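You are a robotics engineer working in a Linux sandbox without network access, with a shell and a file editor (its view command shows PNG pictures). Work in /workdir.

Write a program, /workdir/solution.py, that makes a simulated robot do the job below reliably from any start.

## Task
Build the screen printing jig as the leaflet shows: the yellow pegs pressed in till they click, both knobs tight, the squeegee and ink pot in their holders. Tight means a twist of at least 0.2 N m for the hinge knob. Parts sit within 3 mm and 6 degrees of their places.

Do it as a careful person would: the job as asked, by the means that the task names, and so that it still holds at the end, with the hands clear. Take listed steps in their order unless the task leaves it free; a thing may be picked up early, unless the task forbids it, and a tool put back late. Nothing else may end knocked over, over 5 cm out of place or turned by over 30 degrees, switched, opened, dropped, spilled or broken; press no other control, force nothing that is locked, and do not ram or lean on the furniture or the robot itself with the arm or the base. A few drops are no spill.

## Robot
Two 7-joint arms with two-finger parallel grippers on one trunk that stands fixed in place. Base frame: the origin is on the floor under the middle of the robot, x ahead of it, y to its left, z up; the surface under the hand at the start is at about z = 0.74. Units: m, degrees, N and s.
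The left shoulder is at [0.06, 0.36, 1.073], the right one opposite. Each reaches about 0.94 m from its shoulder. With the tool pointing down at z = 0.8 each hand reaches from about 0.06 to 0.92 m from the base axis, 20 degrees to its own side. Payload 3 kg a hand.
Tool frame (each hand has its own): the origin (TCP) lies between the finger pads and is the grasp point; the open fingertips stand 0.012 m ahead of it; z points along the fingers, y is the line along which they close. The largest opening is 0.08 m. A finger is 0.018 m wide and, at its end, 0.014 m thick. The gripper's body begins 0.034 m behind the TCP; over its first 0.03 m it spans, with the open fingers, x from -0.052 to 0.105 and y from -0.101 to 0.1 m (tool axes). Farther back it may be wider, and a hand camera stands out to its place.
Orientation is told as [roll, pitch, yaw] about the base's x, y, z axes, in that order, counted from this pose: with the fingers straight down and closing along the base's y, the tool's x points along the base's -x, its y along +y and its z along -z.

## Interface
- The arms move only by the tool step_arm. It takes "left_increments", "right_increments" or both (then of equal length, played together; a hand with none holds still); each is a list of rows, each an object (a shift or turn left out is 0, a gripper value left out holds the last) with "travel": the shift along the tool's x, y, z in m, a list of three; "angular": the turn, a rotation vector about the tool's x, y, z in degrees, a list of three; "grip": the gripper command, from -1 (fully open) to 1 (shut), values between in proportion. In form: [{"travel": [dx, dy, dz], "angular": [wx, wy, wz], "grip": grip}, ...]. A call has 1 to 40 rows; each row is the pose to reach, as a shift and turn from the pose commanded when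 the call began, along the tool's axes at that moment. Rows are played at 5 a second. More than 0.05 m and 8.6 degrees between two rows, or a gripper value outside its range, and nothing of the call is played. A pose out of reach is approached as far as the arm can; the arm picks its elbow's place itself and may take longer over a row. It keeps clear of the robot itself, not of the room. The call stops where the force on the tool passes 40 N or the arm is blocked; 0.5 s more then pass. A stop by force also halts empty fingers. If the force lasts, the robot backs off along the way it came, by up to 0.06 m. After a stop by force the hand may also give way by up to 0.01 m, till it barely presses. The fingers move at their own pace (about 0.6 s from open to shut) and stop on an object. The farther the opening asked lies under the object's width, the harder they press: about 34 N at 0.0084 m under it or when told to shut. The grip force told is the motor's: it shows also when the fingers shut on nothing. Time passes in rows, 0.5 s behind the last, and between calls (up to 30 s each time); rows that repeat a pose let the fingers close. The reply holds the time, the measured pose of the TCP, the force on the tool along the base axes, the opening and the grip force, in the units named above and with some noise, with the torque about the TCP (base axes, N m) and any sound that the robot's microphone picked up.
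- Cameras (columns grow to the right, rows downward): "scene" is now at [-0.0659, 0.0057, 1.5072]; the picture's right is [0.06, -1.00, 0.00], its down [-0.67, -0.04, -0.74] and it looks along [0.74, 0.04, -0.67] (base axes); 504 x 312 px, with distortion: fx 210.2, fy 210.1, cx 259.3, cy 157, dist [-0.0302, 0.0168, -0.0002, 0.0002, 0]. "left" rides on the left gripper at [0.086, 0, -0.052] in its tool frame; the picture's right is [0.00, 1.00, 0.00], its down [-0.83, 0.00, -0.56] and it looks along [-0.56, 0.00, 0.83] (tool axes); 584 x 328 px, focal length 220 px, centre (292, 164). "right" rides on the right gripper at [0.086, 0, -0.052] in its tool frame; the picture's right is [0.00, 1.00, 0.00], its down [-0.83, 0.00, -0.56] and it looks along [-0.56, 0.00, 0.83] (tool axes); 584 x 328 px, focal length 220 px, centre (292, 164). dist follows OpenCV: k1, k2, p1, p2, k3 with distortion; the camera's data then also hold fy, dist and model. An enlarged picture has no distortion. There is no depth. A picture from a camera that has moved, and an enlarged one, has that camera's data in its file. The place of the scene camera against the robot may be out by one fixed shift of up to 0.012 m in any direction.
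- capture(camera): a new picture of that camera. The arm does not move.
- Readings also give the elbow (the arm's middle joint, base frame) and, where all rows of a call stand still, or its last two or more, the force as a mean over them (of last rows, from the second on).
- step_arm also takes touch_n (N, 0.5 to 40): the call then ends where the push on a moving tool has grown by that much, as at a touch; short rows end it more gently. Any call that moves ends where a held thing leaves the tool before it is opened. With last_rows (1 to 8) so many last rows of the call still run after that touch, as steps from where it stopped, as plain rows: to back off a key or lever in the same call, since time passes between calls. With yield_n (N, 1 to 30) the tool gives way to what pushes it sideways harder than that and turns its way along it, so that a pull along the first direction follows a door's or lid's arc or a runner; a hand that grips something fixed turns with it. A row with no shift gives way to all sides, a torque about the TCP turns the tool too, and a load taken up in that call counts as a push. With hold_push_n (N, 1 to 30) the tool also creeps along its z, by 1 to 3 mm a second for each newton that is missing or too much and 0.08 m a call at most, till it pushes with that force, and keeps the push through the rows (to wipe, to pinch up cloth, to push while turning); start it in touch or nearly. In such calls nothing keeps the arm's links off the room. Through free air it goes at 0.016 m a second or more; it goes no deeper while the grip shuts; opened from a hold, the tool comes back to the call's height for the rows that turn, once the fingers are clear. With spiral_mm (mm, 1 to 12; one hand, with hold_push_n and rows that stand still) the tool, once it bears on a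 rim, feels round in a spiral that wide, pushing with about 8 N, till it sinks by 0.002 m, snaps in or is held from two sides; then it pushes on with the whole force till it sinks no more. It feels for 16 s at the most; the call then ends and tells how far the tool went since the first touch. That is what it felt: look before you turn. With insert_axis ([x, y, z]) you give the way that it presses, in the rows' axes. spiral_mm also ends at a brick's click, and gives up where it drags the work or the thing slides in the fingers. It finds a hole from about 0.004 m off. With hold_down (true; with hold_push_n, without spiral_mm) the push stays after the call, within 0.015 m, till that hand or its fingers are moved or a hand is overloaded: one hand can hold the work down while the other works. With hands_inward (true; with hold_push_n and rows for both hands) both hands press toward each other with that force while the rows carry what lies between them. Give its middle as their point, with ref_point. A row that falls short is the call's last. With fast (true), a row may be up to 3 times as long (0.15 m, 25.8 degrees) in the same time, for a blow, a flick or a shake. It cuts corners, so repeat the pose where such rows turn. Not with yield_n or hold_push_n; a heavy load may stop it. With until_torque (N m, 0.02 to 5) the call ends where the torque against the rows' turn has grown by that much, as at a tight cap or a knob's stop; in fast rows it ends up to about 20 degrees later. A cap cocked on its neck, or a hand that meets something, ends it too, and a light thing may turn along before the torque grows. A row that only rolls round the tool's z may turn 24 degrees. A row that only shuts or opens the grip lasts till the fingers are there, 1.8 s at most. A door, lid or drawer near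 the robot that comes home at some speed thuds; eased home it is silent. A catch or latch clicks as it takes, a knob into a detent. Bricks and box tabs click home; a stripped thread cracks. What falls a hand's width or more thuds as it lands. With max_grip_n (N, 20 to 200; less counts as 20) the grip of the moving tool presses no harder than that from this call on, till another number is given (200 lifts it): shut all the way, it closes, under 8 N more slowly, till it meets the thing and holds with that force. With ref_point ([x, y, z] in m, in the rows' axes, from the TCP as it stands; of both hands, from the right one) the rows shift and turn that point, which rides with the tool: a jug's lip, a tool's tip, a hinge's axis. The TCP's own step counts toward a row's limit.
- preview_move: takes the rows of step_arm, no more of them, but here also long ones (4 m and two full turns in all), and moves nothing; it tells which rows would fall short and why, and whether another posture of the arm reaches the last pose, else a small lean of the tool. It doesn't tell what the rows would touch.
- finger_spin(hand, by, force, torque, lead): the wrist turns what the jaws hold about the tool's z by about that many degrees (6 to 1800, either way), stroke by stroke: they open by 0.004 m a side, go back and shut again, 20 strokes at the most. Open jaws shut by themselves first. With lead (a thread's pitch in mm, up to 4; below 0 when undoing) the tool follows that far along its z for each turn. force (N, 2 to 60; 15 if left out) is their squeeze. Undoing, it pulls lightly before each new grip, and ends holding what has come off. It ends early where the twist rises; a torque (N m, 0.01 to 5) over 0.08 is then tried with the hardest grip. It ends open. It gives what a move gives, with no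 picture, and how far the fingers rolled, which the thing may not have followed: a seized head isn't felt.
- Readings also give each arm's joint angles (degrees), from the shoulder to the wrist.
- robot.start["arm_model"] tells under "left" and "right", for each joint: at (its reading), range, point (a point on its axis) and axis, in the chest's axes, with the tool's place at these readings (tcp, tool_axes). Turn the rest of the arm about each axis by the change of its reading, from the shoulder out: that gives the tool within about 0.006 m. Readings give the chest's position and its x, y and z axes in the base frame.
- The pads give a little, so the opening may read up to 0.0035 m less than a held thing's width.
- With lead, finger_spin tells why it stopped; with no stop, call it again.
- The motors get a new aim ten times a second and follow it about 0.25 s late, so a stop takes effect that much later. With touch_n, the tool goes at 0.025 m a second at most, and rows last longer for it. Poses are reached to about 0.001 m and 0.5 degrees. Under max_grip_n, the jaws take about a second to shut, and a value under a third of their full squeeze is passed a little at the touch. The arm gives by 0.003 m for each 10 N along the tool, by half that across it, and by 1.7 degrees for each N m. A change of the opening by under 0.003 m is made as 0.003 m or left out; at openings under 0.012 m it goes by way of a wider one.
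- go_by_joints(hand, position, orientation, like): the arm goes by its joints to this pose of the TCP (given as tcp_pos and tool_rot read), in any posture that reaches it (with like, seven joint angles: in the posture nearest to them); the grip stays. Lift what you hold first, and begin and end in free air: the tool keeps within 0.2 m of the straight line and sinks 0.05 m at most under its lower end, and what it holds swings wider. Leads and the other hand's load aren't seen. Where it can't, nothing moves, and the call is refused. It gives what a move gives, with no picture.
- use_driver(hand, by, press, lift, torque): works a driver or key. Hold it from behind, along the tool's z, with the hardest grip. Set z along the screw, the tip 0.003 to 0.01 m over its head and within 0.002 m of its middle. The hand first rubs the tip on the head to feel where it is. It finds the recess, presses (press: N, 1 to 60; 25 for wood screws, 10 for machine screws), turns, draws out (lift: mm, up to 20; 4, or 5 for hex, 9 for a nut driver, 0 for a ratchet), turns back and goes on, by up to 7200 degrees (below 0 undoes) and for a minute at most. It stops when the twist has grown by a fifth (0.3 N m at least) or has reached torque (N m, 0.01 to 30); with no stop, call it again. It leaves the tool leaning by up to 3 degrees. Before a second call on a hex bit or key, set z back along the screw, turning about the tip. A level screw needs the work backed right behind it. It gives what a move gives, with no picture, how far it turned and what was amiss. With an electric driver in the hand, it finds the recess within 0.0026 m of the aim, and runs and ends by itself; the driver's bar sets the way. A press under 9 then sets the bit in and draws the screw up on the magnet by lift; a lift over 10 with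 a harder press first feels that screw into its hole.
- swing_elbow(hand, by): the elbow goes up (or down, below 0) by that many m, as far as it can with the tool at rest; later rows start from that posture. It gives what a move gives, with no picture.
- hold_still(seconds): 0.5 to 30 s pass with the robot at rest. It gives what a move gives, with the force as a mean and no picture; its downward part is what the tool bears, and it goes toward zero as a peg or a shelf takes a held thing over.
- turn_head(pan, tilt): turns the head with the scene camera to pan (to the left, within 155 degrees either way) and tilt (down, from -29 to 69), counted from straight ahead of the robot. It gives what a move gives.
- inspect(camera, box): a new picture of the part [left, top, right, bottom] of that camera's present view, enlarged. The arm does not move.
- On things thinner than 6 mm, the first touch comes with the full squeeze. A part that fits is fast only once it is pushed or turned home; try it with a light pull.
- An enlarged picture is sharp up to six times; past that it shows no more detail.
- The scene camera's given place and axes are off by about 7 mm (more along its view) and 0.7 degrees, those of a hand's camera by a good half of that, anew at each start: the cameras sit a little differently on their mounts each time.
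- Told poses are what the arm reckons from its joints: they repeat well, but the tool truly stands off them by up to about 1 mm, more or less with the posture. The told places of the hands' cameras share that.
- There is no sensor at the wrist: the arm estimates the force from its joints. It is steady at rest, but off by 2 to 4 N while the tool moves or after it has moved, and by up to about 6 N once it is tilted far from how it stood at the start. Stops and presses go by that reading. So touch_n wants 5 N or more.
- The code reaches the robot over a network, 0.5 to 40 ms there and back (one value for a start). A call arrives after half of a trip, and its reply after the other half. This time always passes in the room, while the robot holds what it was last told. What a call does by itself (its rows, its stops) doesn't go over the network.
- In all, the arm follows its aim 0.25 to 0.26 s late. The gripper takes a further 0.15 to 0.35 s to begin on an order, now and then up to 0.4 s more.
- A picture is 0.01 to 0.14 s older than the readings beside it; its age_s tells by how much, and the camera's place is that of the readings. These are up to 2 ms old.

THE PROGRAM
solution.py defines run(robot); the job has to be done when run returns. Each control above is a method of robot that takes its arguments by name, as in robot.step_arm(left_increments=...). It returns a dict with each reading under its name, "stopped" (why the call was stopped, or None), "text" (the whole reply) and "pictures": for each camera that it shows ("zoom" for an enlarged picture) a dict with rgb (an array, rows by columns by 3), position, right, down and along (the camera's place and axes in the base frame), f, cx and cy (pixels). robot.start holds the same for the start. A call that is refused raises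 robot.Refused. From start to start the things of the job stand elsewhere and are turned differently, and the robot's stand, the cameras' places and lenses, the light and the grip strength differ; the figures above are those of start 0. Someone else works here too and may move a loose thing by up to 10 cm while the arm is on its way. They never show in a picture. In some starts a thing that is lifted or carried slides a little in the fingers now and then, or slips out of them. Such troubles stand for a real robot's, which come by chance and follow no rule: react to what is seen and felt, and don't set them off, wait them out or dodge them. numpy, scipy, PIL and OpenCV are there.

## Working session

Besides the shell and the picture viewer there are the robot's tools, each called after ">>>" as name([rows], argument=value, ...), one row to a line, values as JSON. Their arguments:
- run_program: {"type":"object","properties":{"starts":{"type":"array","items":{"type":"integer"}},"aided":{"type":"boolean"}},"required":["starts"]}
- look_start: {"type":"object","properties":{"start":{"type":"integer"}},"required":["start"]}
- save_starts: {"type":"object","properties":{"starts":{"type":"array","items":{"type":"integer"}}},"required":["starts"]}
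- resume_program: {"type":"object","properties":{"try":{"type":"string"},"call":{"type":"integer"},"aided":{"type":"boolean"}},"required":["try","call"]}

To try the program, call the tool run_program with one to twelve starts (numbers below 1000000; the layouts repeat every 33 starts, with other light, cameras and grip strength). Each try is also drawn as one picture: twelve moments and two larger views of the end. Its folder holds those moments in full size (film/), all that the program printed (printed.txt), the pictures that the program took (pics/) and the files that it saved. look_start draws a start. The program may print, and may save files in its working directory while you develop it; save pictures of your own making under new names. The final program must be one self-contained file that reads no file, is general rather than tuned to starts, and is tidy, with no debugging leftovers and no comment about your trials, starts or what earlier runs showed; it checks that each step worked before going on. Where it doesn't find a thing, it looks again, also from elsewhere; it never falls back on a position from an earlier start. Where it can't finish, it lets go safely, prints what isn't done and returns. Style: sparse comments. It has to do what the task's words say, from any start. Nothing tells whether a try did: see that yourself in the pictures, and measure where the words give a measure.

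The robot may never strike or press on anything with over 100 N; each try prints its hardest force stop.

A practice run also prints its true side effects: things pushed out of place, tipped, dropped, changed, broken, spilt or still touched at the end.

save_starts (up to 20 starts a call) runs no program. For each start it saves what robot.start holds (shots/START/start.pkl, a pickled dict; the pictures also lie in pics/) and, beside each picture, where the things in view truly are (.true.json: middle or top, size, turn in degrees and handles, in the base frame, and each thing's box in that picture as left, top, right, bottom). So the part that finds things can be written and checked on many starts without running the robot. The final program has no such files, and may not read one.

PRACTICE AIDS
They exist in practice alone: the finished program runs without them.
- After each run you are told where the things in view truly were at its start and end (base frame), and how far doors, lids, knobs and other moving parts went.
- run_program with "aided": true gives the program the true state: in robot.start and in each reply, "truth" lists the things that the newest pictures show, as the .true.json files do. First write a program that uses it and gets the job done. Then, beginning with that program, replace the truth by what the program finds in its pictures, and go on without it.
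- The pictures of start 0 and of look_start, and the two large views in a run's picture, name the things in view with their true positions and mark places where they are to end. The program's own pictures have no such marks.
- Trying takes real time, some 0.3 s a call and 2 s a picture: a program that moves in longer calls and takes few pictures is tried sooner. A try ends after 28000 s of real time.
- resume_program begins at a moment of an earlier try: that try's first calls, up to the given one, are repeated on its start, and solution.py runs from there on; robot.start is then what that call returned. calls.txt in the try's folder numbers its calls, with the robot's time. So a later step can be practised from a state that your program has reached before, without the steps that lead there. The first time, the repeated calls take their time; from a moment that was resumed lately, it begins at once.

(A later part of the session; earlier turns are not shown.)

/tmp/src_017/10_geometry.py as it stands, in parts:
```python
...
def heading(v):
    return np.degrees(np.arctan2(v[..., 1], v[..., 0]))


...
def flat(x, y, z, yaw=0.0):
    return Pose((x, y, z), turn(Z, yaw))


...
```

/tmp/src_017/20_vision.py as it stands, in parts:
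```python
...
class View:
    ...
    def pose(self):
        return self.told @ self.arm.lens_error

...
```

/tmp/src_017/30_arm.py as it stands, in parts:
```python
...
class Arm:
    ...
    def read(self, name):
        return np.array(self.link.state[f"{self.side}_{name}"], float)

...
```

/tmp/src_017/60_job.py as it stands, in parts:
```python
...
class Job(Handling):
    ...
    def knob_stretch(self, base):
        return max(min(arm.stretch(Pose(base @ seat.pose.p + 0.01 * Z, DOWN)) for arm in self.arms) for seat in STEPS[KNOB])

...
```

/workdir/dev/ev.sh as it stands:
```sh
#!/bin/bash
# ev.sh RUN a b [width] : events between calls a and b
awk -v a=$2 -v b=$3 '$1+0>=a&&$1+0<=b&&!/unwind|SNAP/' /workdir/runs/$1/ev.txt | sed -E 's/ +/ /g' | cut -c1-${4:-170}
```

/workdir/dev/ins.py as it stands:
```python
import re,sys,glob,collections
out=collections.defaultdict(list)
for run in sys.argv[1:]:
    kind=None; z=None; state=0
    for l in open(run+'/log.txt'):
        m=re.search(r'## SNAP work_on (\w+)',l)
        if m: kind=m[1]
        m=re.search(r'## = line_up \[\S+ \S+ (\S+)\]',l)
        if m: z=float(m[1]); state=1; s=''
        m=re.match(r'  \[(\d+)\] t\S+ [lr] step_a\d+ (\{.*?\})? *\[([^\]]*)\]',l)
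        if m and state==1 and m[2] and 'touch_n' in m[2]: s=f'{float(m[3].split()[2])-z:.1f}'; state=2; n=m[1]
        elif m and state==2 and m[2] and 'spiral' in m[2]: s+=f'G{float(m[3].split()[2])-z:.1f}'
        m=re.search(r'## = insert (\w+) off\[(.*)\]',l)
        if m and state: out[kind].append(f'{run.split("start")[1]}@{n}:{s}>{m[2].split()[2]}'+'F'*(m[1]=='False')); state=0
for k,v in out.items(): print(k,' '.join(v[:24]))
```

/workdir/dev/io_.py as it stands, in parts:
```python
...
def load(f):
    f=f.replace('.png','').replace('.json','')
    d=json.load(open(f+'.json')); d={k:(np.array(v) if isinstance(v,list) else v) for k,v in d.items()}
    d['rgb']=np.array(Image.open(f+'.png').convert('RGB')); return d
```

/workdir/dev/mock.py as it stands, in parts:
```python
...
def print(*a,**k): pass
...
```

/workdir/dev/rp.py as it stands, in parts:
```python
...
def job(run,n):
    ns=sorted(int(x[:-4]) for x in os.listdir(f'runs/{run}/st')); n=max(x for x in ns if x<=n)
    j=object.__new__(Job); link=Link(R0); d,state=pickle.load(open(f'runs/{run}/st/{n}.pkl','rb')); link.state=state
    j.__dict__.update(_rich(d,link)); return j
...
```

>>> run_program(starts=[2,3,8,10,11,13,39], aided=true)

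```text
start 2: the program ran to its end; ended at 1339 s after 609 calls; force stops 0; side effects: none; picture: runs/017_start2/film.png
truly, at the start (base frame, m): printing jig base middle [0.732, 0.0, 0.771], turned -90.0 degrees; screen bumper middle [0.732, -0.371, 0.761], turned 93.0 degrees; tag platen middle [0.795, -0.434, 0.755], turned 100.0 degrees; hinge shim middle [0.662, 0.422, 0.759], turned -86.0 degrees; hinge block middle [0.661, 0.163, 0.759], turned -174.0 degrees; keeper plate middle [0.637, 0.297, 0.751], turned 0.0 degrees; hinge shim middle [0.627, -0.351, 0.76], turned -90.0 degrees; hinge block middle [0.624, -0.425, 0.759], turned -158.0 degrees; keeper plate middle [0.627, -0.245, 0.759], turned -90.0 degrees; tag screen middle [0.801, 0.295, 0.756], turned -90.0 degrees; tag squeegee middle [0.797, -0.173, 0.775], turned -170.0 degrees; sealed ink pot middle [0.742, 0.43, 0.77], turned 72.0 degrees; register peg middle [0.722, -0.185, 0.763], turned -90.0 degrees; register peg middle [0.667, -0.315, 0.755], turned -54.0 degrees; register peg middle [0.722, -0.285, 0.763], turned -90.0 degrees; hinge knob middle [0.703, 0.159, 0.757], turned 4.0 degrees
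truly, at the end (base frame, m): printing jig base middle [0.724, -0.001, 0.771], turned -90.0 degrees; screen bumper middle [0.616, -0.001, 0.759], turned 3.0 degrees; tag platen middle [0.701, 0.0, 0.762], turned 90.0 degrees; hinge shim middle [0.799, 0.085, 0.759], turned -90.0 degrees; hinge block middle [0.798, 0.085, 0.774], turned -90.0 degrees; keeper plate middle [0.798, 0.084, 0.788], turned 90.0 degrees; hinge shim middle [0.799, -0.085, 0.759], turned -90.0 degrees; hinge block middle [0.799, -0.085, 0.774], turned -90.0 degrees; keeper plate middle [0.799, -0.085, 0.788], turned -90.0 degrees; tag screen middle [0.707, -0.001, 0.78], turned -89.0 degrees; tag squeegee middle [0.828, -0.001, 0.784], turned 91.0 degrees; sealed ink pot middle [0.643, -0.092, 0.777], turned -83.0 degrees; register peg middle [0.74, 0.036, 0.758], turned -90.0 degrees; register peg middle [0.635, -0.001, 0.758], turned -58.0 degrees; register peg middle [0.66, 0.036, 0.758], turned -88.0 degrees; hinge knob middle [0.82, 0.085, 0.8], turned -21.0 degrees
Setback: the keeper is not where it was.
Setback: the keeper has gone from its place.
Setback: the base is not back in its place.
Setback: the base is not back in its place.
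Setback: the base is not back in its place.
The jig is built.

start 3: the program ran to its end; ended at 1595 s after 709 calls; force stops 0; side effects: none; picture: runs/017_start3/film.png
truly, at the start (base frame, m): printing jig base middle [0.732, -0.1, 0.771], turned -90.0 degrees; screen bumper middle [0.753, -0.421, 0.761], turned -37.0 degrees; tag platen middle [0.816, -0.527, 0.755], turned -122.0 degrees; hinge shim middle [0.629, 0.329, 0.754], turned -116.0 degrees; hinge block middle [0.632, 0.249, 0.759], turned -91.0 degrees; keeper plate middle [0.631, 0.196, 0.759], turned -91.0 degrees; hinge shim middle [0.627, -0.451, 0.76], turned -90.0 degrees; hinge block middle [0.638, -0.387, 0.759], turned -72.0 degrees; keeper plate middle [0.682, -0.27, 0.751], turned -22.0 degrees; tag screen middle [0.805, 0.185, 0.756], turned -91.0 degrees; tag squeegee middle [0.869, -0.39, 0.757], turned -65.0 degrees; sealed ink pot middle [0.645, 0.07, 0.77], turned -173.0 degrees; register peg middle [0.76, -0.266, 0.755], turned 24.0 degrees; register peg middle [0.689, -0.481, 0.755], turned -115.0 degrees; register peg middle [0.695, -0.407, 0.755], turned -169.0 degrees; hinge knob middle [0.631, 0.137, 0.757], turned -91.0 degrees
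truly, at the end (base frame, m): printing jig base middle [0.714, -0.097, 0.771], turned -89.0 degrees; screen bumper middle [0.607, -0.099, 0.759], turned -35.0 degrees; hinge shim middle [0.788, -0.011, 0.759], turned 91.0 degrees; hinge block middle [0.787, -0.011, 0.774], turned -89.0 degrees; keeper plate middle [0.787, -0.011, 0.788], turned -89.0 degrees; hinge shim middle [0.791, -0.181, 0.759], turned -89.0 degrees; hinge block middle [0.791, -0.181, 0.774], turned -89.0 degrees; keeper plate middle [0.791, -0.181, 0.788], turned 91.0 degrees; tag screen middle [0.698, -0.1, 0.78], turned -89.0 degrees; tag squeegee middle [0.819, -0.094, 0.784], turned -89.0 degrees; sealed ink pot middle [0.635, -0.19, 0.777], turned 172.0 degrees; register peg middle [0.651, -0.062, 0.758], turned -145.0 degrees; hinge knob middle [0.81, -0.011, 0.8], turned -105.0 degrees; hinge knob middle [0.813, -0.181, 0.8], turned -109.0 degrees; small yellow t-shirt middle [0.697, 0.508, 0.775], its own corners (two of the hem, then the upper outer ends) [[0.619, 0.501, 0.745], [0.691, 0.511, 0.745], [0.748, 0.407, 0.745], [0.643, 0.583, 0.745]], the middle of its top edge [0.782, 0.483, 0.749], 21% lying open; jig fittings board middle [0.742, -0.395, 0.755], turned -90.0 degrees
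Setback: the peg is not where it was.
Setback: the peg has gone from its place.
Setback: the base is not back in its place.
The jig is built.

start 8: the program ran to its end; ended at 1553 s after 686 calls; force stops 0; side effects: none; picture: runs/017_start8/film.png
truly, at the start (base frame, m): printing jig base middle [0.782, -0.1, 0.771], turned -90.0 degrees; screen bumper middle [0.746, -0.432, 0.761], turned -173.0 degrees; tag platen middle [0.867, -0.443, 0.755], turned 62.0 degrees; hinge shim middle [0.685, 0.319, 0.76], turned -91.0 degrees; hinge block middle [0.684, 0.266, 0.759], turned -91.0 degrees; keeper plate middle [0.683, 0.213, 0.759], turned -91.0 degrees; hinge shim middle [0.728, -0.533, 0.752], turned 30.0 degrees; hinge block middle [0.817, -0.544, 0.758], turned -28.0 degrees; keeper plate middle [0.727, -0.263, 0.751], turned -12.0 degrees; tag screen middle [0.856, 0.2, 0.756], turned -91.0 degrees; tag squeegee middle [0.874, -0.265, 0.775], turned -179.0 degrees; sealed ink pot middle [0.713, 0.094, 0.77], turned 13.0 degrees; register peg middle [0.799, -0.29, 0.755], turned -90.0 degrees; register peg middle [0.729, -0.372, 0.755], turned -121.0 degrees; register peg middle [0.772, -0.385, 0.763], turned -90.0 degrees; hinge knob middle [0.719, 0.163, 0.757], turned 93.0 degrees
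truly, at the end (base frame, m): printing jig base middle [0.673, -0.101, 0.77], turned -90.0 degrees; screen bumper middle [0.566, -0.101, 0.756], turned -176.0 degrees; tag platen middle [0.651, -0.101, 0.76], turned 91.0 degrees; hinge shim middle [0.749, -0.016, 0.759], turned -89.0 degrees; hinge block middle [0.747, -0.016, 0.774], turned -90.0 degrees; keeper plate middle [0.747, -0.016, 0.788], turned -90.0 degrees; hinge shim middle [0.748, -0.186, 0.759], turned -90.0 degrees; hinge block middle [0.748, -0.186, 0.774], turned 90.0 degrees; keeper plate middle [0.748, -0.186, 0.788], turned -90.0 degrees; tag screen middle [0.656, -0.102, 0.778], turned -90.0 degrees; tag squeegee middle [0.779, -0.1, 0.785], turned -90.0 degrees; sealed ink pot middle [0.593, -0.192, 0.774], turned -14.0 degrees; register peg middle [0.585, -0.101, 0.755], turned -85.0 degrees; hinge knob middle [0.77, -0.016, 0.8], turned 94.0 degrees; hinge knob middle [0.77, -0.186, 0.8], turned 165.0 degrees; small yellow t-shirt middle [0.746, 0.508, 0.775], its own corners (two of the hem, then the upper outer ends) [[0.669, 0.501, 0.745], [0.741, 0.511, 0.745], [0.797, 0.407, 0.745], [0.692, 0.583, 0.745]], the middle of its top edge [0.831, 0.484, 0.749], 21% lying open
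Setback: the shim is not where it was.
Setback: the base is not back in its place.
Setback: the base is not back in its place.
Setback: the base is not back in its place.
Setback: the base is not back in its place.
Setback: the base is not back in its place.
Setback: the base is not back in its place.
Setback: the base is not back in its place.
Setback: the base is not back in its place.
Stopped: the base is not back in its place.
The jig is built.

start 10: the program ran to its end; ended at 1463 s after 648 calls; force stops 0; side effects: none; picture: runs/017_start10/film.png
truly, at the start (base frame, m): printing jig base middle [0.732, -0.05, 0.771], turned -90.0 degrees; screen bumper middle [0.743, -0.394, 0.761], turned 96.0 degrees; tag platen middle [0.878, -0.477, 0.755], turned -98.0 degrees; hinge shim middle [0.635, 0.346, 0.76], turned -86.0 degrees; hinge block middle [0.639, 0.293, 0.759], turned -86.0 degrees; keeper plate middle [0.642, 0.24, 0.759], turned -86.0 degrees; hinge shim middle [0.627, -0.401, 0.76], turned -90.0 degrees; hinge block middle [0.627, -0.348, 0.759], turned -90.0 degrees; keeper plate middle [0.626, -0.479, 0.751], turned 101.0 degrees; tag screen middle [0.816, 0.243, 0.756], turned -86.0 degrees; tag squeegee middle [0.869, -0.316, 0.775], turned -15.0 degrees; sealed ink pot middle [0.682, 0.109, 0.77], turned 179.0 degrees; register peg middle [0.752, -0.216, 0.755], turned 46.0 degrees; register peg middle [0.688, -0.251, 0.755], turned 128.0 degrees; register peg middle [0.743, -0.317, 0.755], turned 96.0 degrees; hinge knob middle [0.646, 0.181, 0.757], turned -86.0 degrees
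truly, at the end (base frame, m): printing jig base middle [0.715, -0.051, 0.771], turned -91.0 degrees; screen bumper middle [0.607, -0.049, 0.759], turned 57.0 degrees; tag platen middle [0.693, -0.05, 0.762], turned -91.0 degrees; hinge shim middle [0.792, 0.032, 0.759], turned -91.0 degrees; hinge block middle [0.791, 0.032, 0.774], turned -91.0 degrees; keeper plate middle [0.792, 0.033, 0.788], turned -91.0 degrees; hinge shim middle [0.789, -0.137, 0.759], turned -91.0 degrees; hinge block middle [0.789, -0.137, 0.774], turned -91.0 degrees; keeper plate middle [0.789, -0.137, 0.788], turned 89.0 degrees; tag screen middle [0.699, -0.051, 0.78], turned -91.0 degrees; tag squeegee middle [0.82, -0.054, 0.784], turned 89.0 degrees; sealed ink pot middle [0.634, -0.141, 0.777], turned 152.0 degrees; register peg middle [0.733, -0.015, 0.759], turned 138.0 degrees; register peg middle [0.653, -0.014, 0.759], turned -158.0 degrees; register peg middle [0.627, -0.05, 0.759], turned 160.0 degrees; hinge knob middle [0.814, 0.032, 0.8], turned -101.0 degrees
Setback: the base is not back in its place.
The jig is built.

start 11: the program ran to its end; ended at 1612 s after 719 calls; force stops 0; side effects: none; picture: runs/017_start11/film.png
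truly, at the start (base frame, m): printing jig base middle [0.732, -0.05, 0.771], turned -90.0 degrees; screen bumper middle [0.764, -0.307, 0.761], turned -55.0 degrees; tag platen middle [0.803, -0.372, 0.755], turned -90.0 degrees; hinge shim middle [0.627, 0.36, 0.76], turned -90.0 degrees; hinge block middle [0.627, 0.307, 0.759], turned -90.0 degrees; keeper plate middle [0.621, 0.229, 0.756], turned -144.0 degrees; hinge shim middle [0.627, -0.401, 0.76], turned -90.0 degrees; hinge block middle [0.627, -0.348, 0.759], turned -90.0 degrees; keeper plate middle [0.75, -0.212, 0.751], turned -139.0 degrees; tag screen middle [0.796, 0.24, 0.756], turned 93.0 degrees; tag squeegee middle [0.876, -0.53, 0.75], turned 32.0 degrees; sealed ink pot middle [0.627, 0.135, 0.77], turned -90.0 degrees; register peg middle [0.62, -0.439, 0.755], turned -96.0 degrees; register peg middle [0.68, -0.39, 0.755], turned -140.0 degrees; register peg middle [0.722, -0.335, 0.763], turned -90.0 degrees; hinge knob middle [0.69, 0.373, 0.757], turned 96.0 degrees
truly, at the end (base frame, m): printing jig base middle [0.717, -0.049, 0.771], turned -90.0 degrees; screen bumper middle [0.609, -0.048, 0.759], turned -99.0 degrees; hinge shim middle [0.792, 0.035, 0.759], turned -90.0 degrees; hinge block middle [0.793, 0.036, 0.774], turned -90.0 degrees; keeper plate middle [0.792, 0.036, 0.788], turned 90.0 degrees; hinge shim middle [0.791, -0.134, 0.759], turned -90.0 degrees; hinge block middle [0.792, -0.135, 0.774], turned -90.0 degrees; keeper plate middle [0.792, -0.134, 0.788], turned -90.0 degrees; tag screen middle [0.701, -0.049, 0.78], turned -90.0 degrees; tag squeegee middle [0.821, -0.05, 0.784], turned 90.0 degrees; sealed ink pot middle [0.636, -0.139, 0.777],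 turned -117.0 degrees; hinge knob middle [0.814, 0.036, 0.8], turned 38.0 degrees; hinge knob middle [0.813, -0.134, 0.8], turned -102.0 degrees; small yellow t-shirt middle [0.696, 0.558, 0.775], its own corners (two of the hem, then the upper outer ends) [[0.619, 0.551, 0.745], [0.691, 0.561, 0.745], [0.747, 0.457, 0.745], [0.642, 0.633, 0.745]], the middle of its top edge [0.781, 0.534, 0.749], 21% lying open; jig fittings board middle [0.742, -0.345, 0.755], turned -90.0 degrees; shirt tote middle [0.802, 0.545, 0.77], turned -90.0 degrees
Setback: the peg slipped out.
Setback: the base is not back in its place.
Setback: the base is not back in its place.
Setback: the base is not back in its place.
Setback: the base is not back in its place.
Setback: the base is not back in its place.
The jig is built.

start 13: the program ran to its end; ended at 1450 s after 655 calls; force stops 0; side effects: none; picture: runs/017_start13/film.png
truly, at the start (base frame, m): printing jig base middle [0.732, -0.05, 0.771], turned -90.0 degrees; screen bumper middle [0.767, -0.344, 0.761], turned 47.0 degrees; tag platen middle [0.842, -0.397, 0.755], turned 161.0 degrees; hinge shim middle [0.655, 0.385, 0.752], turned 97.0 degrees; hinge block middle [0.62, 0.331, 0.759], turned -63.0 degrees; keeper plate middle [0.694, 0.114, 0.751], turned 78.0 degrees; hinge shim middle [0.627, -0.392, 0.76], turned -93.0 degrees; hinge block middle [0.651, -0.317, 0.759], turned -107.0 degrees; keeper plate middle [0.627, -0.227, 0.751], turned 173.0 degrees; tag screen middle [0.801, 0.245, 0.756], turned -90.0 degrees; tag squeegee middle [0.866, -0.283, 0.757], turned 87.0 degrees; sealed ink pot middle [0.627, 0.135, 0.77], turned -90.0 degrees; register peg middle [0.767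, -0.235, 0.755], turned 86.0 degrees; register peg middle [0.696, -0.443, 0.755], turned 93.0 degrees; register peg middle [0.748, -0.386, 0.755], turned -50.0 degrees; hinge knob middle [0.669, 0.188, 0.757], turned -110.0 degrees
truly, at the end (base frame, m): printing jig base middle [0.725, -0.052, 0.771], turned -92.0 degrees; screen bumper middle [0.616, -0.048, 0.759], turned 0.0 degrees; tag platen middle [0.702, -0.051, 0.762], turned 88.0 degrees; hinge shim middle [0.802, 0.031, 0.759], turned -92.0 degrees; hinge block middle [0.803, 0.03, 0.774], turned -92.0 degrees; keeper plate middle [0.802, 0.031, 0.788], turned 88.0 degrees; hinge shim middle [0.796, -0.139, 0.759], turned -92.0 degrees; hinge block middle [0.797, -0.139, 0.774], turned -92.0 degrees; keeper plate middle [0.796, -0.139, 0.788], turned 88.0 degrees; tag screen middle [0.709, -0.051, 0.78], turned -92.0 degrees; tag squeegee middle [0.829, -0.054, 0.784], turned 88.0 degrees; sealed ink pot middle [0.641, -0.14, 0.777], turned -108.0 degrees; register peg middle [0.663, -0.014, 0.758], turned -166.0 degrees; register peg middle [0.743, -0.016, 0.759], turned -163.0 degrees; register peg middle [0.636, -0.049, 0.758], turned -124.0 degrees; hinge knob middle [0.824, 0.03, 0.8], turned -123.0 degrees
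Setback: the base is not back in its place.
Setback: the base is not back in its place.
Setback: the base is not back in its place.
Setback: the base is not back in its place.
Setback: the base is not back in its place.
Setback: the base is not back in its place.
The jig is built.

start 39: the program ran to its end; ended at 1342 s after 585 calls; force stops 0; side effects: none; picture: runs/017_start39/film.png
truly, at the start (base frame, m): printing jig base middle [0.771, -0.01, 0.771], turned -2.0 degrees; screen bumper middle [0.749, -0.318, 0.761], turned -4.0 degrees; tag platen middle [0.838, -0.429, 0.755], turned -154.0 degrees; hinge shim middle [0.677, 0.41, 0.76], turned -90.0 degrees; hinge block middle [0.803, 0.432, 0.759], turned 61.0 degrees; keeper plate middle [0.677, 0.304, 0.759], turned -90.0 degrees; hinge shim middle [0.701, -0.389, 0.752], turned -72.0 degrees; hinge block middle [0.677, -0.298, 0.759], turned -90.0 degrees; keeper plate middle [0.677, -0.245, 0.759], turned -90.0 degrees; tag screen middle [0.851, 0.295, 0.756], turned -90.0 degrees; tag squeegee middle [0.89, -0.324, 0.775], turned -19.0 degrees; sealed ink pot middle [0.68, 0.16, 0.77], turned 52.0 degrees; register peg middle [0.808, -0.194, 0.755], turned -127.0 degrees; register peg middle [0.772, -0.235, 0.763], turned -90.0 degrees; register peg middle [0.814, -0.27, 0.755], turned 57.0 degrees; hinge knob middle [0.677, 0.245, 0.757], turned -90.0 degrees
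truly, at the end (base frame, m): printing jig base middle [0.765, -0.011, 0.771], turned 2.0 degrees; screen bumper middle [0.769, -0.119, 0.759], turned 38.0 degrees; hinge shim middle [0.848, 0.067, 0.759], turned -178.0 degrees; hinge block middle [0.848, 0.067, 0.774], turned 2.0 degrees; keeper plate middle [0.847, 0.068, 0.788], turned -178.0 degrees; hinge shim middle [0.678, 0.061, 0.759], turned 2.0 degrees; hinge block middle [0.678, 0.061, 0.774], turned 2.0 degrees; keeper plate middle [0.677, 0.061, 0.788], turned 2.0 degrees; tag screen middle [0.765, -0.027, 0.78], turned 2.0 degrees; tag squeegee middle [0.76, 0.093, 0.784], turned 2.0 degrees; sealed ink pot middle [0.859, -0.087, 0.777], turned 43.0 degrees; register peg middle [0.731, -0.075, 0.758], turned -63.0 degrees; hinge knob middle [0.846, 0.09, 0.8], turned -118.0 degrees; hinge knob middle [0.676, 0.083, 0.8], turned -103.0 degrees; small yellow t-shirt middle [0.747, 0.608, 0.775], its own corners (two of the hem, then the upper outer ends) [[0.669, 0.601, 0.745], [0.741, 0.611, 0.745], [0.798, 0.507, 0.745], [0.693, 0.683, 0.745]], the middle of its top edge [0.832, 0.583, 0.749], 21% lying open
The jig is built.
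```

```bash
cd /workdir; for s in 2 11 13 8 39; do echo "== $s"; grep -h "> push\|touch_n': 25" runs/017_start$s/log.txt | tail -12 | sed -E 's/ +/ /g; s/ q[-0-9,]+//; s/stopped in row/@/; s/\{.touch_n.: 25\}//' | cut -c1-170; done
```

```text
== 2
## > push R [550.4 -9.4 757.8] yaw3 tilt0 [52 3 0] 0.080
 [570] t1273(3.8) r step_a15  [560.8 -8.7 757.3] [-0.2 0.2 2.3] F [-0.7 0.8 0.6] T [-0.16 -0.25 0.15] w79.0 g0 @ 6: TOUCH~line
## > push R [556.6 -6.7 757.8] yaw2 tilt0 [48 2 0] 0.080
 [579] t1290(3.6) r step_a13  [566.7 -6.1 757.7] [-0.5 0.1 1.6] F [-0.4 0.7 -0.2] T [-0.07 -0.06 0.27] w79.0 g0 @ 6: TOUCH~line
## > push R [563.4 -2.4 757.8] yaw1 tilt0 [41 0 0] 0.080
 [588] t1308(3.5) r step_a12  [572.9 -2.4 757.7] [0.1 0.3 0.9] F [-0.1 0.8 1.2] T [-0.14 -0.19 0.28] w79.0 g0 @ 6: TOUCH~line
## > push R [569.2 -0.8 757.8] yaw0 tilt0 [35 0 0] 0.080
 [597] t1326(6.7) r step_a10  [590.6 0.6 757.7] [0. 0.3 0.3] F [-1.4 1.3 0. ] T [-0.07 -0.28 0.33] w79.0 g0 @ 9: TOUCH~line
== 11
## > push R [528.6 -49.3 757.4] yaw0 tilt0 [77 0 0] 0.080
 [662] t1510(3.3) r step_a21  [536.4 -49.4 756.9] [-0.2 0.2 0.5] F [-0.3 -0.8 0.8] T [-0.19 -0.05 -0.12] w79.9 g0 @ 6: TOUCH~line
## > push R [533.6 -52.6 757.4] yaw1 tilt0 [72 1 0] 0.080
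 [671] t1528(3.2) r step_a19  [541.4 -52.2 756.7] [-0.3 0.4 0.8] F [-0.5 -0.1 -0.2] T [-0.15 -0.09 -0.13] w79.9 g0 @ 6: TOUCH~line
## > push R [540.6 -50.8 757.4] yaw1 tilt0 [65 1 0] 0.080
 [680] t1545(3.3) r step_a18  [548.8 -49.5 757.1] [0. 0.3 0.5] F [-0.6 -0.4 0.1] T [-0.17 0.08 -0.14] w79.9 g0 @ 6: TOUCH~line
## > push R [545.7 -49.4 757.4] yaw0 tilt0 [60 0 0] 0.080
 [689] t1563(4.2) r step_a16  [559.4 -48.5 757. ] [0.1 0.4 0.3] F [0.1 1. 1.6] T [-0.13 0. 0.05] w79.9 g0 @ 7: TOUCH~line
## > push R [557.5 -48.2 757.4] yaw-0 tilt0 [48 -0 0] 0.080
 [698] t1580(3.1) r step_a14  [565.6 -47.9 757.8] [0.1 0.2 0.1] F [0.5 0.4 0.8] T [-0.24 -0.03 -0.03] w79.9 g0 @ 6: TOUCH~line
## > push R [562.6 -48.6 757.4] yaw-0 tilt0 [43 -0 0] 0.080
 [707] t1598(5.2) r step_a12  [582. -47.6 757.1] [-0.2 0.4 -0.3] F [ 0.1 -0.3 0.5] T [-0.19 0.08 0.01] w79.9 g0 @ 9: TOUCH~line
== 13
## > push R [531.9 -54.8 756.9] yaw1 tilt0 [72 1 0] 0.080
 [598] t1350(3.0) r step_a19  [542.1 -54.4 756.2] [-0.4 0.4 0.9] F [ 2.2 -2.5 1.3] T [ 0.33 0.18 -0.13] w80.1 g0 @ 6: TOUCH~line
## > push R [536.4 -54.0 756.9] yaw1 tilt0 [67 1 0] 0.080
 [607] t1367(3.8) r step_a18  [546.3 -54. 756.4] [-0.3 0.1 0.5] F [ 1.6 -0.8 0.6] T [0.24 0.11 0.06] w80.1 g0 @ 6: TOUCH~line
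## > push R [543.7 -50.9 756.9] yaw-0 tilt0 [60 -0 0] 0.080
 [616] t1384(3.9) r step_a16  [558.9 -50.3 757.2] [0.2 0.3 0.2] F [ 0.7 -1.1 1.4] T [0.25 0.17 0.06] w80.1 g0 @ 7: TOUCH~line
## > push R [553.9 -48.9 756.9] yaw-1 tilt0 [50 -1 0] 0.080
 [625] t1402(5.7) r step_a14  [572. -48.7 757. ] [-0.4 0.3 -0.5] F [ 2.1 -0.1 1.2] T [-0.06 0.15 0. ] w80.1 g0 @ 8: TOUCH~line
## > push R [567.3 -48.6 756.9] yaw-1 tilt0 [37 -1 0] 0.080
 [634] t1419(2.9) r step_a11  [575.9 -49.1 756.8] [ 0. 0.3 -0.7] F [ 1.4 -2.8 0.4] T [0.31 0.13 0.01] w80.1 g0 @ 6: TOUCH~line
## > push R [570.9 -44.5 756.9] yaw-2 tilt0 [32 -1 0] 0.080
 [643] t1436(6.8) r step_a10  [596.4 -43.8 756.6] [ 0. 0.2 -1.9] F [-18.7 -0.6 8.5] T [0.23 0.23 0.12] w80.1 g0 
== 8
## > push R [536.6 -101.2 758.0] yaw0 tilt0 [118 0 0] 0.080
 [633] t1455(4.0) r step_a31  [ 544.6 -100.8 757.5] [-0.5 0.3 0.2] F [-3.2 -1. 2. ] T [ 0.14 -0.07 0.04] w79.8 g0 @ 6: TOUCH~line
## > push R [536.5 -101.9 758.0] yaw0 tilt0 [118 1 0] 0.080
 [642] t1472(3.3) r step_a31  [ 544.6 -101.8 757.4] [0. 0.4 0.2] F [-4.5 0.9 1.1] T [-0.13 -0.06 0.22] w79.8 g0 @ 6: TOUCH~line
## > push R [536.5 -101.7 758.0] yaw0 tilt0 [118 1 0] 0.080
 [651] t1489(3.3) r step_a31  [ 544.6 -102.1 758.4] [0.1 0.4 0.2] F [-5.3 -1.4 1.7] T [ 0.22 -0.04 0.1 ] w79.8 g0 @ 6: TOUCH~line
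## > push R [536.5 -101.8 758.0] yaw0 tilt0 [118 1 0] 0.080
 [660] t1506(3.3) r step_a31  [ 544.8 -102.1 757.9] [-0.1 0.4 0.2] F [-4.7 -0.1 2.1] T [-0.18 -0.11 0.15] w79.8 g0 @ 6: TOUCH~line
## > push R [536.5 -101.6 758.0] yaw0 tilt0 [118 1 0] 0.080
 [669] t1524(3.3) r step_a31  [ 544.6 -101.4 758.2] [-0.3 0.6 0.2] F [-2.5 -0.4 0.9] T [-0.17 -0.25 0.27] w79.8 g0 @ 6: TOUCH~line
## > push R [536.5 -102.5 758.0] yaw1 tilt0 [118 1 0] 0.080
 [678] t1541(3.6) r step_a31  [ 544.5 -102.1 757.4] [-0.3 0.4 0.3] F [-3.4 -0.3 -1. ] T [ 0.08 -0.16 -0.04] w79.8 g0 @ 6: TOUCH~line
== 39
## > push R [568.3 -17.2 759.5] yaw2 tilt10 [77 3 0] 0.080
 [573] t1328(16.2) r step_a21  [639. -14.1 756.9] [-0.2 -9.3 2.3] F [-15.3 0. -0.1] T [-0.35 0.27 0.23] w79.8 g0 
```

```bash
cd /workdir && cat > /tmp/a.py <<'EOF'
exec(open('dev/rp.py').read())
j=job('017_start8',100); z=j.base.pose.p[2]
for x0,y0 in ((.732,-.1),(.732,-.05),(.782,-.1),(.782,-.085),(.782,-.05),(.782,0),(.782,-.15),(.782,.05)):
    print(x0,y0,' '.join(f'{p}/{s}:{1000*min(j.knob_stretch(flat(x0-p/1000,y0+k*s/1000,z,0)) for k in (1,-1)):.0f}' for p in (60,75,85,97) for s in (0,20)))
import pickle
c=pickle.load(open('dev/cals.pkl','rb'))
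for s in c: print(s,c[s]['base'][0]*1000,(c[s]['leftt'][0]-c[s]['base'][0])*1000,round(heading(c[s]['leftt'][1][:,0])),(c[s]['rightt'][0]-c[s]['base'][0])*1000,round(heading(c[s]['rightt'][1][:,0])))
EOF
python3 /tmp/a.py; python3 - <<'EOF'
import json,glob
for s in range(14,20):
    T=json.load(open(glob.glob(f'/workdir/shots/{s}/pics/*scene.true.json')[0]))
    T=T if isinstance(T,list) else T.get('things',T)
    print(s,[(t['name'][:12],t.get('centre'),t.get('yaw_deg',t.get('turn'))) for t in T if 'base' in t['name']])
EOF
grep -h "finger" runs/017_start{8,3}/log.txt runs/016_start{4,7}/log.txt | grep "torque asked" | sed -E 's/ +/ /g' | cut -c1-190
```

```text
0.732 -0.1 60/0:703 60/20:694 75/0:690 75/20:681 85/0:681 85/20:672 97/0:670 97/20:661
0.732 -0.05 60/0:694 60/20:686 75/0:681 75/20:673 85/0:672 85/20:664 97/0:661 97/20:653
0.782 -0.1 60/0:748 60/20:740 75/0:734 75/20:726 85/0:725 85/20:717 97/0:715 97/20:706
0.782 -0.085 60/0:754 60/20:746 75/0:741 75/20:732 85/0:732 85/20:723 97/0:721 97/20:712
0.782 -0.05 60/0:740 60/20:732 75/0:726 75/20:718 85/0:717 85/20:709 97/0:706 97/20:698
0.782 0 60/0:722 60/20:729 75/0:708 75/20:715 85/0:698 85/20:705 97/0:687 97/20:694
0.782 -0.15 60/0:729 60/20:722 75/0:715 75/20:708 85/0:705 85/20:698 97/0:694 97/20:687
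0.782 0.05 60/0:740 60/20:732 75/0:726 75/20:718 85/0:717 85/20:709 97/0:706 97/20:698
0 [732.01  49.74 754.84] [ 16.13 297.53  -7.21] 1 [  12.11 -304.92   -6.87] -4
1 [731.7  -49.85 754.43] [ 28.98 286.51  -7.09] 1 [   9.88 -295.4    -6.52] 0
2 [732.11  -0.61 754.96] [ 10.92 294.63  -6.91] 0 [   9.68 -294.49   -7.13] 0
3 [ 732.6  -100.66  754.89] [ 14.38 287.    -7.22] -1 [   9.66 -295.61   -7.05] 0
4 [ 781.9  -150.6   756.04] [ 25.66 288.43  -7.15] 1 [   9.62 -294.7    -6.96] 0
5 [731.88 -50.59 755.03] [  7.16 298.    -6.48] -1 [   1.04 -293.11   -6.6 ] -2
6 [770.53 -10.09 756.38] [ 21.   304.42  -6.62] 0 [  21.69 -284.87   -6.75] 0
7 [ 782.46 -149.98  756.12] [ 12.01 296.49  -6.96] 0 [   4.9  -296.01   -7.18] 2
8 [ 781.94 -100.23  755.18] [ 16.04 301.25  -7.06] -1 [   9.56 -294.65   -7.12] 0
9 [ 732.53 -101.55  756.45] [ 10.5  294.62  -7.44] 0 [   9.72 -294.9    -6.9 ] 0
10 [731.71 -50.85 754.37] [ 25.17 289.19  -7.46] 4 [   9.4  -294.9    -7.13] 0
11 [732.5  -48.99 755.03] [  9.83 295.53  -7.02] 0 [  10.34 -295.51   -6.81] 0
12 [732.8   49.72 754.88] [ 10.19 293.9   -7.24] 0 [  10.47 -294.51   -7.06] 0
13 [731.1  -51.22 754.68] [ 10.46 293.85  -6.68] 0 [  12.78 -289.52   -6.6 ] -3
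14 [('printing jig', [0.732, -0.1, 0.771], None)]
15 [('printing jig', [0.732, 0.05, 0.771], None)]
16 [('printing jig', [0.782, -0.1, 0.771], None)]
17 [('printing jig', [0.732, -0.15, 0.771], None)]
18 [('printing jig', [0.782, -0.05, 0.771], None)]
19 [('printing jig', [0.732, -0.05, 0.771], None)]
 [529] t1101(105.3) r finger0 {'by': 1080, 'lead': 1, 'torque': 0.35} [765.8 -15.6 816.6] [ 0.1 -0.3 16.1] F [ 0.2 0. -0.1] T [0.06 0. 0.13] w40.7 g0 q24,64,3,55,-3,61,11 fingers rolled: 261
 [561] t1322(98.9) r finger0 {'by': 1080, 'lead': 1, 'torque': 0.35} [ 766.2 -185.6 813.8] [ -0.8 -0.1 119.9] F [-0.6 0.2 -1.9] T [ 0.05 -0.14 -0.19] w40.9 g0 q-3,53,22,81,-23,50,-94 fingers
 [585] t1214(109.2) r finger0 {'by': 1080, 'lead': 1, 'torque': 0.35} [756.5 -14.9 816.3] [ 0.3 1.5 -0.9] F [-2.4 -2.3 2.3] T [-0.14 -0.14 -0.04] w40.6 g0 q25,63,1,57,-0,62,27 fingers rolled
 [617] t1437(130.3) r finger0 {'by': 1080, 'lead': 1, 'torque': 0.35} [ 758.1 -185.1 815.1] [ 0. -0.3 20.8] F [-0.1 -0.7 2.8] T [-0.22 0.1 -0.1 ] w40.9 g0 q10,49,5,84,-5,47,-4 fingers rolled
 [504] t1025(181.5) r finger0 {'by': 1080, 'lead': 1, 'torque': 0.35} [778.2 -69. 813.3] [ 0. -1. 84.6] F [ 0.2 0.2 -0.4] T [ 0. -0.03 0.11] w41.1 g0 q13,62,15,61,-15,58,-57 fingers rolled: 
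 [534] t1225(98.8) r finger0 {'by': 1080, 'lead': 1, 'torque': 0.35} [ 778.7 -238.4 813.8] [ 0. -1.3 12.8] F [1. 0.4 0.8] T [-0.03 0.12 0.1 ] w41.9 g0 q7,50,3,82,-4,47,-1 fingers rolled: 227
 [680] t1296(81.1) r finger0 {'by': 1080, 'lead': 1, 'torque': 0.35} [778.3 -66.9 810.7] [ -0.5 -0.7 104.8] F [-0.6 0.4 -1.2] T [ 0.07 -0.09 -0.16] w41.0 g0 q11,63,18,60,-18,58,-76 fingers r
 [711] t1500(94.0) r finger0 {'by': 1080, 'lead': 1, 'torque': 0.35} [ 779.3 -236.8 812.9] [ 0. -0.4 87.6] F [-0.3 0.6 -1.3] T [-0.07 -0.13 -0.15] w41.2 g0 q-3,52,17,80,-17,50,-69 fingers ro
```

```bash
cd /workdir && grep "follow_base\|draw_base\|put_base_back" runs/017_start8/ev.txt | grep -v SNAP | sed -E 's/ +/ /g' | awk 'NR<4||NR%4==0||/draw|put/' | cut -c1-100 | head -32; for s in 2 3 10 11 13 39; do grep -A3 "> draw_base" runs/017_start$s/ev.txt | grep follow | sed -E 's/ +/ /g' | cut -d' ' -f5-9 | tr '\n' ' '; echo; done; python3 dev/ins.py runs/017_start*
```

```text
69 t109 > draw_base_near 0.050
71 t138 = follow_base base[781.9 -100.3 773.5] y-0.1 t0.0 s0.80 e[-0.1 -0.3 0.5] 
79 t155 = follow_base base[704.9 -100.2 773.5] y0.4 t0.0 s0.91 e[-0.1 -0.2 0.5] 
95 t186 = follow_base base[704.3 -100.2 773.5] y0.2 t0.0 s0.90 e[-0.7 -0.2 0.5] 
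234 t451 = follow_base base[704.8 -101.1 773.5] y0.4 t0.0 s0.77 e[-0.2 -1.1 0.5] 
283 t512 > draw_base_near 0.085
310 t555 = follow_base base[670.3 -100.1 773.5] y-0.9 t0.0 s0.00 e[-0.7 0.9 1.5] 
354 t631 = follow_base base[671.4 -101.2 773.5] y-0.0 t0.0 s0.74 e[0.4 -0.2 1.5] 
402 t720 = follow_base base[671.5 -101.6 773.5] y-0.0 t0.0 s0.87 e[0.5 -0.6 1.5] 
450 t802 = follow_base base[670.3 -102.2 773.5] y0.4 t0.0 s0.84 e[-0.7 -1.2 1.5] 
495 t875 = follow_base base[671.1 -101.0 773.5] y-0.1 t0.0 s0.83 e[0.1 -0.0 1.5] 
533 t1103 = follow_base base[669.8 -101.3 773.5] y0.3 t0.0 s0.84 e[-0.2 -0.3 1.5] 
565 t1324 = follow_base base[669.6 -101.4 773.5] y0.2 t0.0 s0.42 e[-0.4 -0.4 1.5] 
612 t1410 = follow_base base[669.6 -101.4 773.5] y0.1 t0.0 s0.00 e[-0.4 -0.4 1.5] 
612 t1410 > put_base_back 
619 t1427 ! put_base_back the base is not back in its place base[673.6 -100.8 773.5] y0.1 t0.0 s0.68
621 t1428 = follow_base base[673.5 -100.9 773.5] y0.1 t0.0 s0.65 e[0.5 0.1 1.5] 
621 t1428 > put_base_back 
628 t1444 ! put_base_back the base is not back in its place base[673.7 -101.0 773.5] y0.1 t0.0 s0.67
630 t1446 = follow_base base[673.7 -100.7 773.5] y0.1 t0.0 s0.65 e[0.7 0.3 1.5] 
630 t1446 > put_base_back 
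637 t1462 ! put_base_back the base is not back in its place base[673.9 -100.9 773.5] y0.1 t0.0 s0.68
639 t1463 = follow_base base[673.8 -101.0 773.5] y0.1 t0.0 s0.66 e[0.8 0.0 1.5] 
639 t1463 > put_base_back 
646 t1479 ! put_base_back the base is not back in its place base[673.6 -100.9 773.5] y0.0 t0.0 s0.65
648 t1480 = follow_base base[673.7 -100.9 773.5] y0.1 t0.0 s0.66 e[0.7 0.1 1.5] 
648 t1480 > put_base_back 
655 t1496 ! put_base_back the base is not back in its place base[673.7 -100.9 773.5] y0.0 t0.0 s0.69
657 t1497 = follow_base base[673.8 -101.0 773.5] y0.1 t0.0 s0.70 e[0.8 0.0 1.5] 
657 t1497 > put_base_back 
664 t1513 ! put_base_back the base is not back in its place base[674.0 -100.8 773.5] y0.0 t0.0 s0.69
666 t1514 = follow_base base[673.7 -100.9 773.5] y0.1 t0.0 s0.64 e[0.7 0.1 1.5] 
base[731.7 -0.5 773.3] y-0.1 t0.0 base[690.8 -2.5 773.3] y0.3 t0.0 
base[732.3 -100.7 773.4] y-0.2 t0.0 base[660.9 -101.4 773.4] y0.3 t0.0 
base[731.6 -51.1 773.2] y-0.2 t0.0 base[669.4 -51.3 773.2] y0.3 t0.0 
base[732.0 -49.1 772.9] y-0.1 t0.0 base[666.1 -50.8 772.9] y0.5 t0.0 
base[731.9 -50.9 772.4] y-0.4 t0.0 base[665.4 -52.7 772.4] y0.0 t0.0 
base[769.9 -10.4 773.6] y87.5 t0.0 base[703.4 -12.4 773.6] y90.0 t0.0 
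peg 10@137:7.1>1.3 10@205:6.1>0.6 10@273:6.5>0.8 11@101:6.5>-0.3 11@232:7.8G2.7>-0.6 11@293:8.5G4.5>0.5 13@116:7.3>0.4 13@162:7.0>0.3 13@224:6.8>0.1 2@101:6.1>0.3 2@132:6.8>0.0 2@179:6.2>-0.2 3@112:6.2>0.5 3@157:7.1>1.0 3@284:6.8>-0.4 39@97:6.4>0.4 39@141:6.2>0.0 39@205:6.0>0.4 8@97:6.3>0.1 8@160:8.1G4.1>0.4 8@236:6.0>-0.6
bumper 10@302:5.4>-0.7 11@323:5.5>-0.1 13@254:0.8>-0.1 2@209:5.1>0.2 3@315:0.4>-0.0 39@235:3.5>-0.1 8@266:4.5>0.0
platen 10@335:0.0>0.0 11@357:-0.4>-0.4 13@283:0.4>0.4 2@242:-0.2>-0.2 3@346:0.1>0.1 39@269:0.2>0.2 8@312:-2.0>-2.0
shim 10@360:16.1>0.4 10@382:15.0>-0.0 11@382:16.1>0.3 11@404:15.4>-0.4 13@309:14.7>-0.1 13@332:15.1>-0.1 2@267:16.2>-0.2 2@289:15.2>-0.3 3@390:15.8>-0.2 3@431:15.4>-0.0 39@294:33.7>-0.9 39@332:15.0>-0.4 8@337:47.3G-0.5>-0.5 8@371:15.4>-0.0
block 10@408:7.2>0.0 10@430:6.9>-0.2 11@430:8.0>0.0 11@452:7.6>0.0 13@358:7.3>-0.0 13@380:7.3>0.2 2@315:6.9>-0.3 2@339:6.1>-0.1 3@457:7.3>0.3 3@479:6.3>0.0 39@358:7.7>0.3 39@380:8.1>0.3 8@397:7.0>-0.0 8@420:39.9G-0.3>-0.3
screen 10@456:0.7>0.7 11@479:0.3>0.3 13@406:0.9>0.9 2@366:1.0>1.0 3@505:0.7>0.7 39@407:0.9>0.9 8@446:-0.5>-0.5
keeper 10@480:0.3>0.3 10@502:-0.5>-0.5 11@503:-0.1>-0.1 11@525:-0.3>-0.3 13@430:-0.3>-0.3 13@452:-0.5>-0.5 2@402:-0.1>-0.1 2@450:-0.2>-0.2 3@529:0.2>0.2 3@551:-0.4>-0.4 39@431:0.3>0.3 39@452:-0.7>-0.7 8@470:0.4>0.4 8@491:0.2>0.2
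knob 10@527:0.1>0.1 10@559:-0.5>-0.5 11@550:-0.4>-0.4 11@582:-0.6>-0.6 13@477:-0.3>-0.3 13@509:0.0>-0.0 2@474:0.2>0.2 2@506:-0.1>-0.1 3@575:-0.5>-0.5 3@607:-0.3>-0.3 39@477:0.0>-0.0 39@509:6.6G0.4>0.4 8@516:5.9G0.0>0.0 8@551:-0.2>-0.2
ink 10@594:2.1>2.0 11@617:1.3>1.3 13@544:0.1>0.1 2@541:0.5>0.5 3@642:0.9>0.9 39@545:7.3G0.1>0.1 8@586:-2.1>-2.1
squeegee 10@620:-0.6>-0.6 11@653:20.5G0.6>0.6 13@580:-0.2>-0.2 2@562:19.3G-0.5>-0.5 3@678:20.1G0.1>0.1 39@566:-0.2>-0.2 8@607:19.1G-0.7>-0.7
```

```bash
cd /workdir && python3 -c "
from PIL import Image
im=Image.open('runs/017_start11/film.png'); print(im.size); im.convert('RGB').resize((im.width*2//3,im.height*2//3)).save('/tmp/m.jpg',quality=88)"; cat runs/017_start11/printed.txt | head -3; ls runs/017_start11; grep -h "torque asked" runs/017_start{2,11}/log.txt | sed -E 's/.*q[-0-9,]+ //' | cut -c1-300
```

```text
(1280, 1000)
Setback: the peg slipped out.
Setback: the base is not back in its place.
Setback: the base is not back in its place.
calls.txt
ev.txt
film
film.png
log.txt
ov
pics
printed.txt
solution.py
st
fingers rolled: 209.0 | strokes: 4 | stopped: the twist at the wrist rose to the torque asked for
fingers rolled: 209.0 | strokes: 4 | stopped: the twist at the wrist rose to the torque asked for
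fingers rolled: 254.0 | strokes: 4 | stopped: the twist at the wrist rose to the torque asked for
fingers rolled: 254.0 | strokes: 4 | stopped: the twist at the wrist rose to the torque asked for
```

View /tmp/m.jpg

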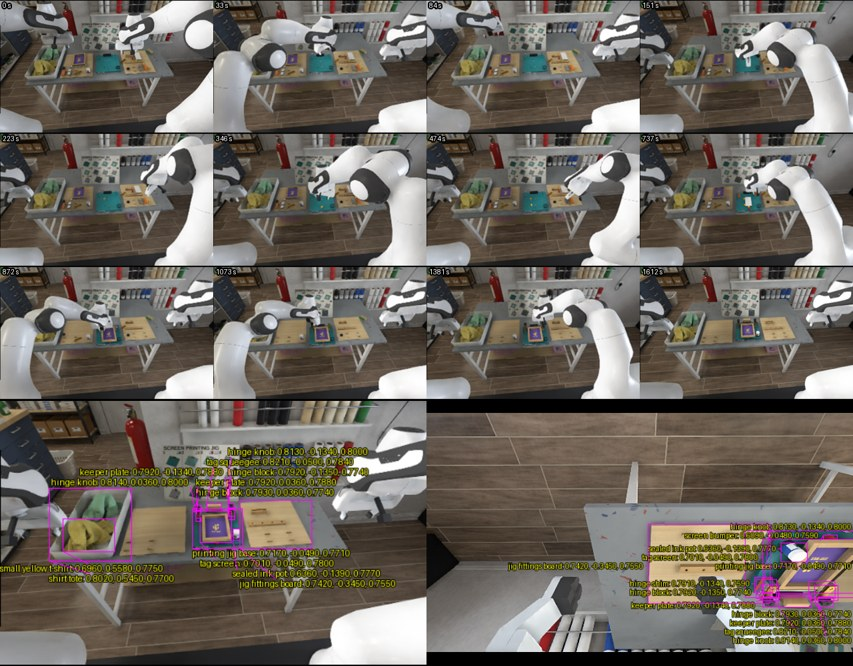

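```bash
cd /workdir && grep -oh "heard: [a-z ,;]*" runs/01[67]_start*/log.txt | sort | uniq -c; grep -n "thud\|crack" runs/01[67]_start*/log.txt | sed -E 's/ +/ /g; s/ F .*q[-0-9,]+//' | cut -c1-260; grep -h "left the tool" runs/01[67]_start*/log.txt | sed -E 's/ +/ /g; s/ F .* w/ w/; s/q[-0-9,]+//' | cut -c1-220; dev/ev.sh 017_start11 140 200 | cut -c1-150
```

```text
     41 heard: snap
      1 heard: snap 
 [528] t897(1.1) r step_a3 [ 652.5 -478.9 789.3] [-0.1 0.1 7.7] w0.0 g20  stops so far: 3, the hardest at 58 N | stopped in row 3: the held thing left the tool~meas
 [443] t780(1.5) l step_a18 [776.2 427.4 866.1] [ 0. 0.2 72.4] w0.0 g29  stopped in row 4: the held thing left the tool~meas
 [519] t890(1.2) r step_a3 [ 624.3 -110.2 789.7] [ -0.4 -0.6 131.1] w0.0 g31  stopped in row 3: the held thing left the tool~meas
 [102] t221(4.3) r step_a21 [ 742.3 -180.2 839.6] [ -0.3 31.6 120.5] w0.0 g20  stopped in row 15: the held thing left the tool~meas
 [160] t309(3.8) l step_a11 [602.9 -14.8 796.4] [ -0.1 0. -89.3] w0.0 g31  stopped in row 11: the held thing left the tool~meas
142 t278 = grip w5.8 peg[681.3 -439.9 755.1] y49.8 t90.4 s0.89 e[0.3 0.1 0.1] 
144 t280 > hand_over R seat[-63 36 -9]
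145 t280 = look_in_hand peg[680.3 -439.4 781.0] y49.8 t90.7 s0.35 e[0.3 0.6 -0.0] in [-2.2 0.0 6.8][127.3 -0.0 -127.3] 
146 t280 = meeting [672.8 0.0 845.5] yaw90 tilt45 
148 t285 = look_in_hand peg[672.4 14.4 851.5] y-90.0 t44.7 s0.50 e[-0.6 0.4 0.5] in [-2.2 0.0 6.8][127.3 -0.0 -127.3] 
151 t290 = look_in_hand peg[672.5 14.2 851.4] y89.9 t46.0 s0.94 e[-0.5 1.2 0.4] in [-2.1 -0.3 6.8][125.9 0.1 -128.6] 
153 t295 = grip w12.2 peg[672.5 14.2 851.4] y89.9 t46.0 s0.94 e[0.5 0.2 0.4] 
161 t310 ! line_up the peg slipped out peg[672.5 14.2 851.4] y89.9 t46.0 s0.94
161 t310 > recover 
167 t323 = follow_base base[666.1 -50.8 772.9] y0.5 t0.0 s0.83 e[0.1 0.2 -0.1] 
167 t323 > search peg [603 -15 785]
183 t346 = examine peg[581.7 -48.3 761.9] y143.3 t89.9 s0.88 e[0.7 0.7 -0.1] 
183 t346 > pick peg[581.7 -48.3 761.9] y143.3 t89.9 s0.88 e[0.7 0.7 -0.1] L set down c6.4 w14 tilt0 at[7 0 16] z[-1.0 0.0 -0.0]
190 t364 = grip w12.9 peg[581.9 -47.6 761.9] y143.4 t89.6 s0.85 e[0.9 1.4 -0.1] 
192 t366 > set_down L seat[-63 36 -9]
195 t376 = look_in_hand peg[762.6 131.3 772.0] y-150.1 t58.1 s0.72 e[8.6 5.3 -13.0] in [-23.5 -0.1 25.6][-0.4 121.8 0.1] 
```

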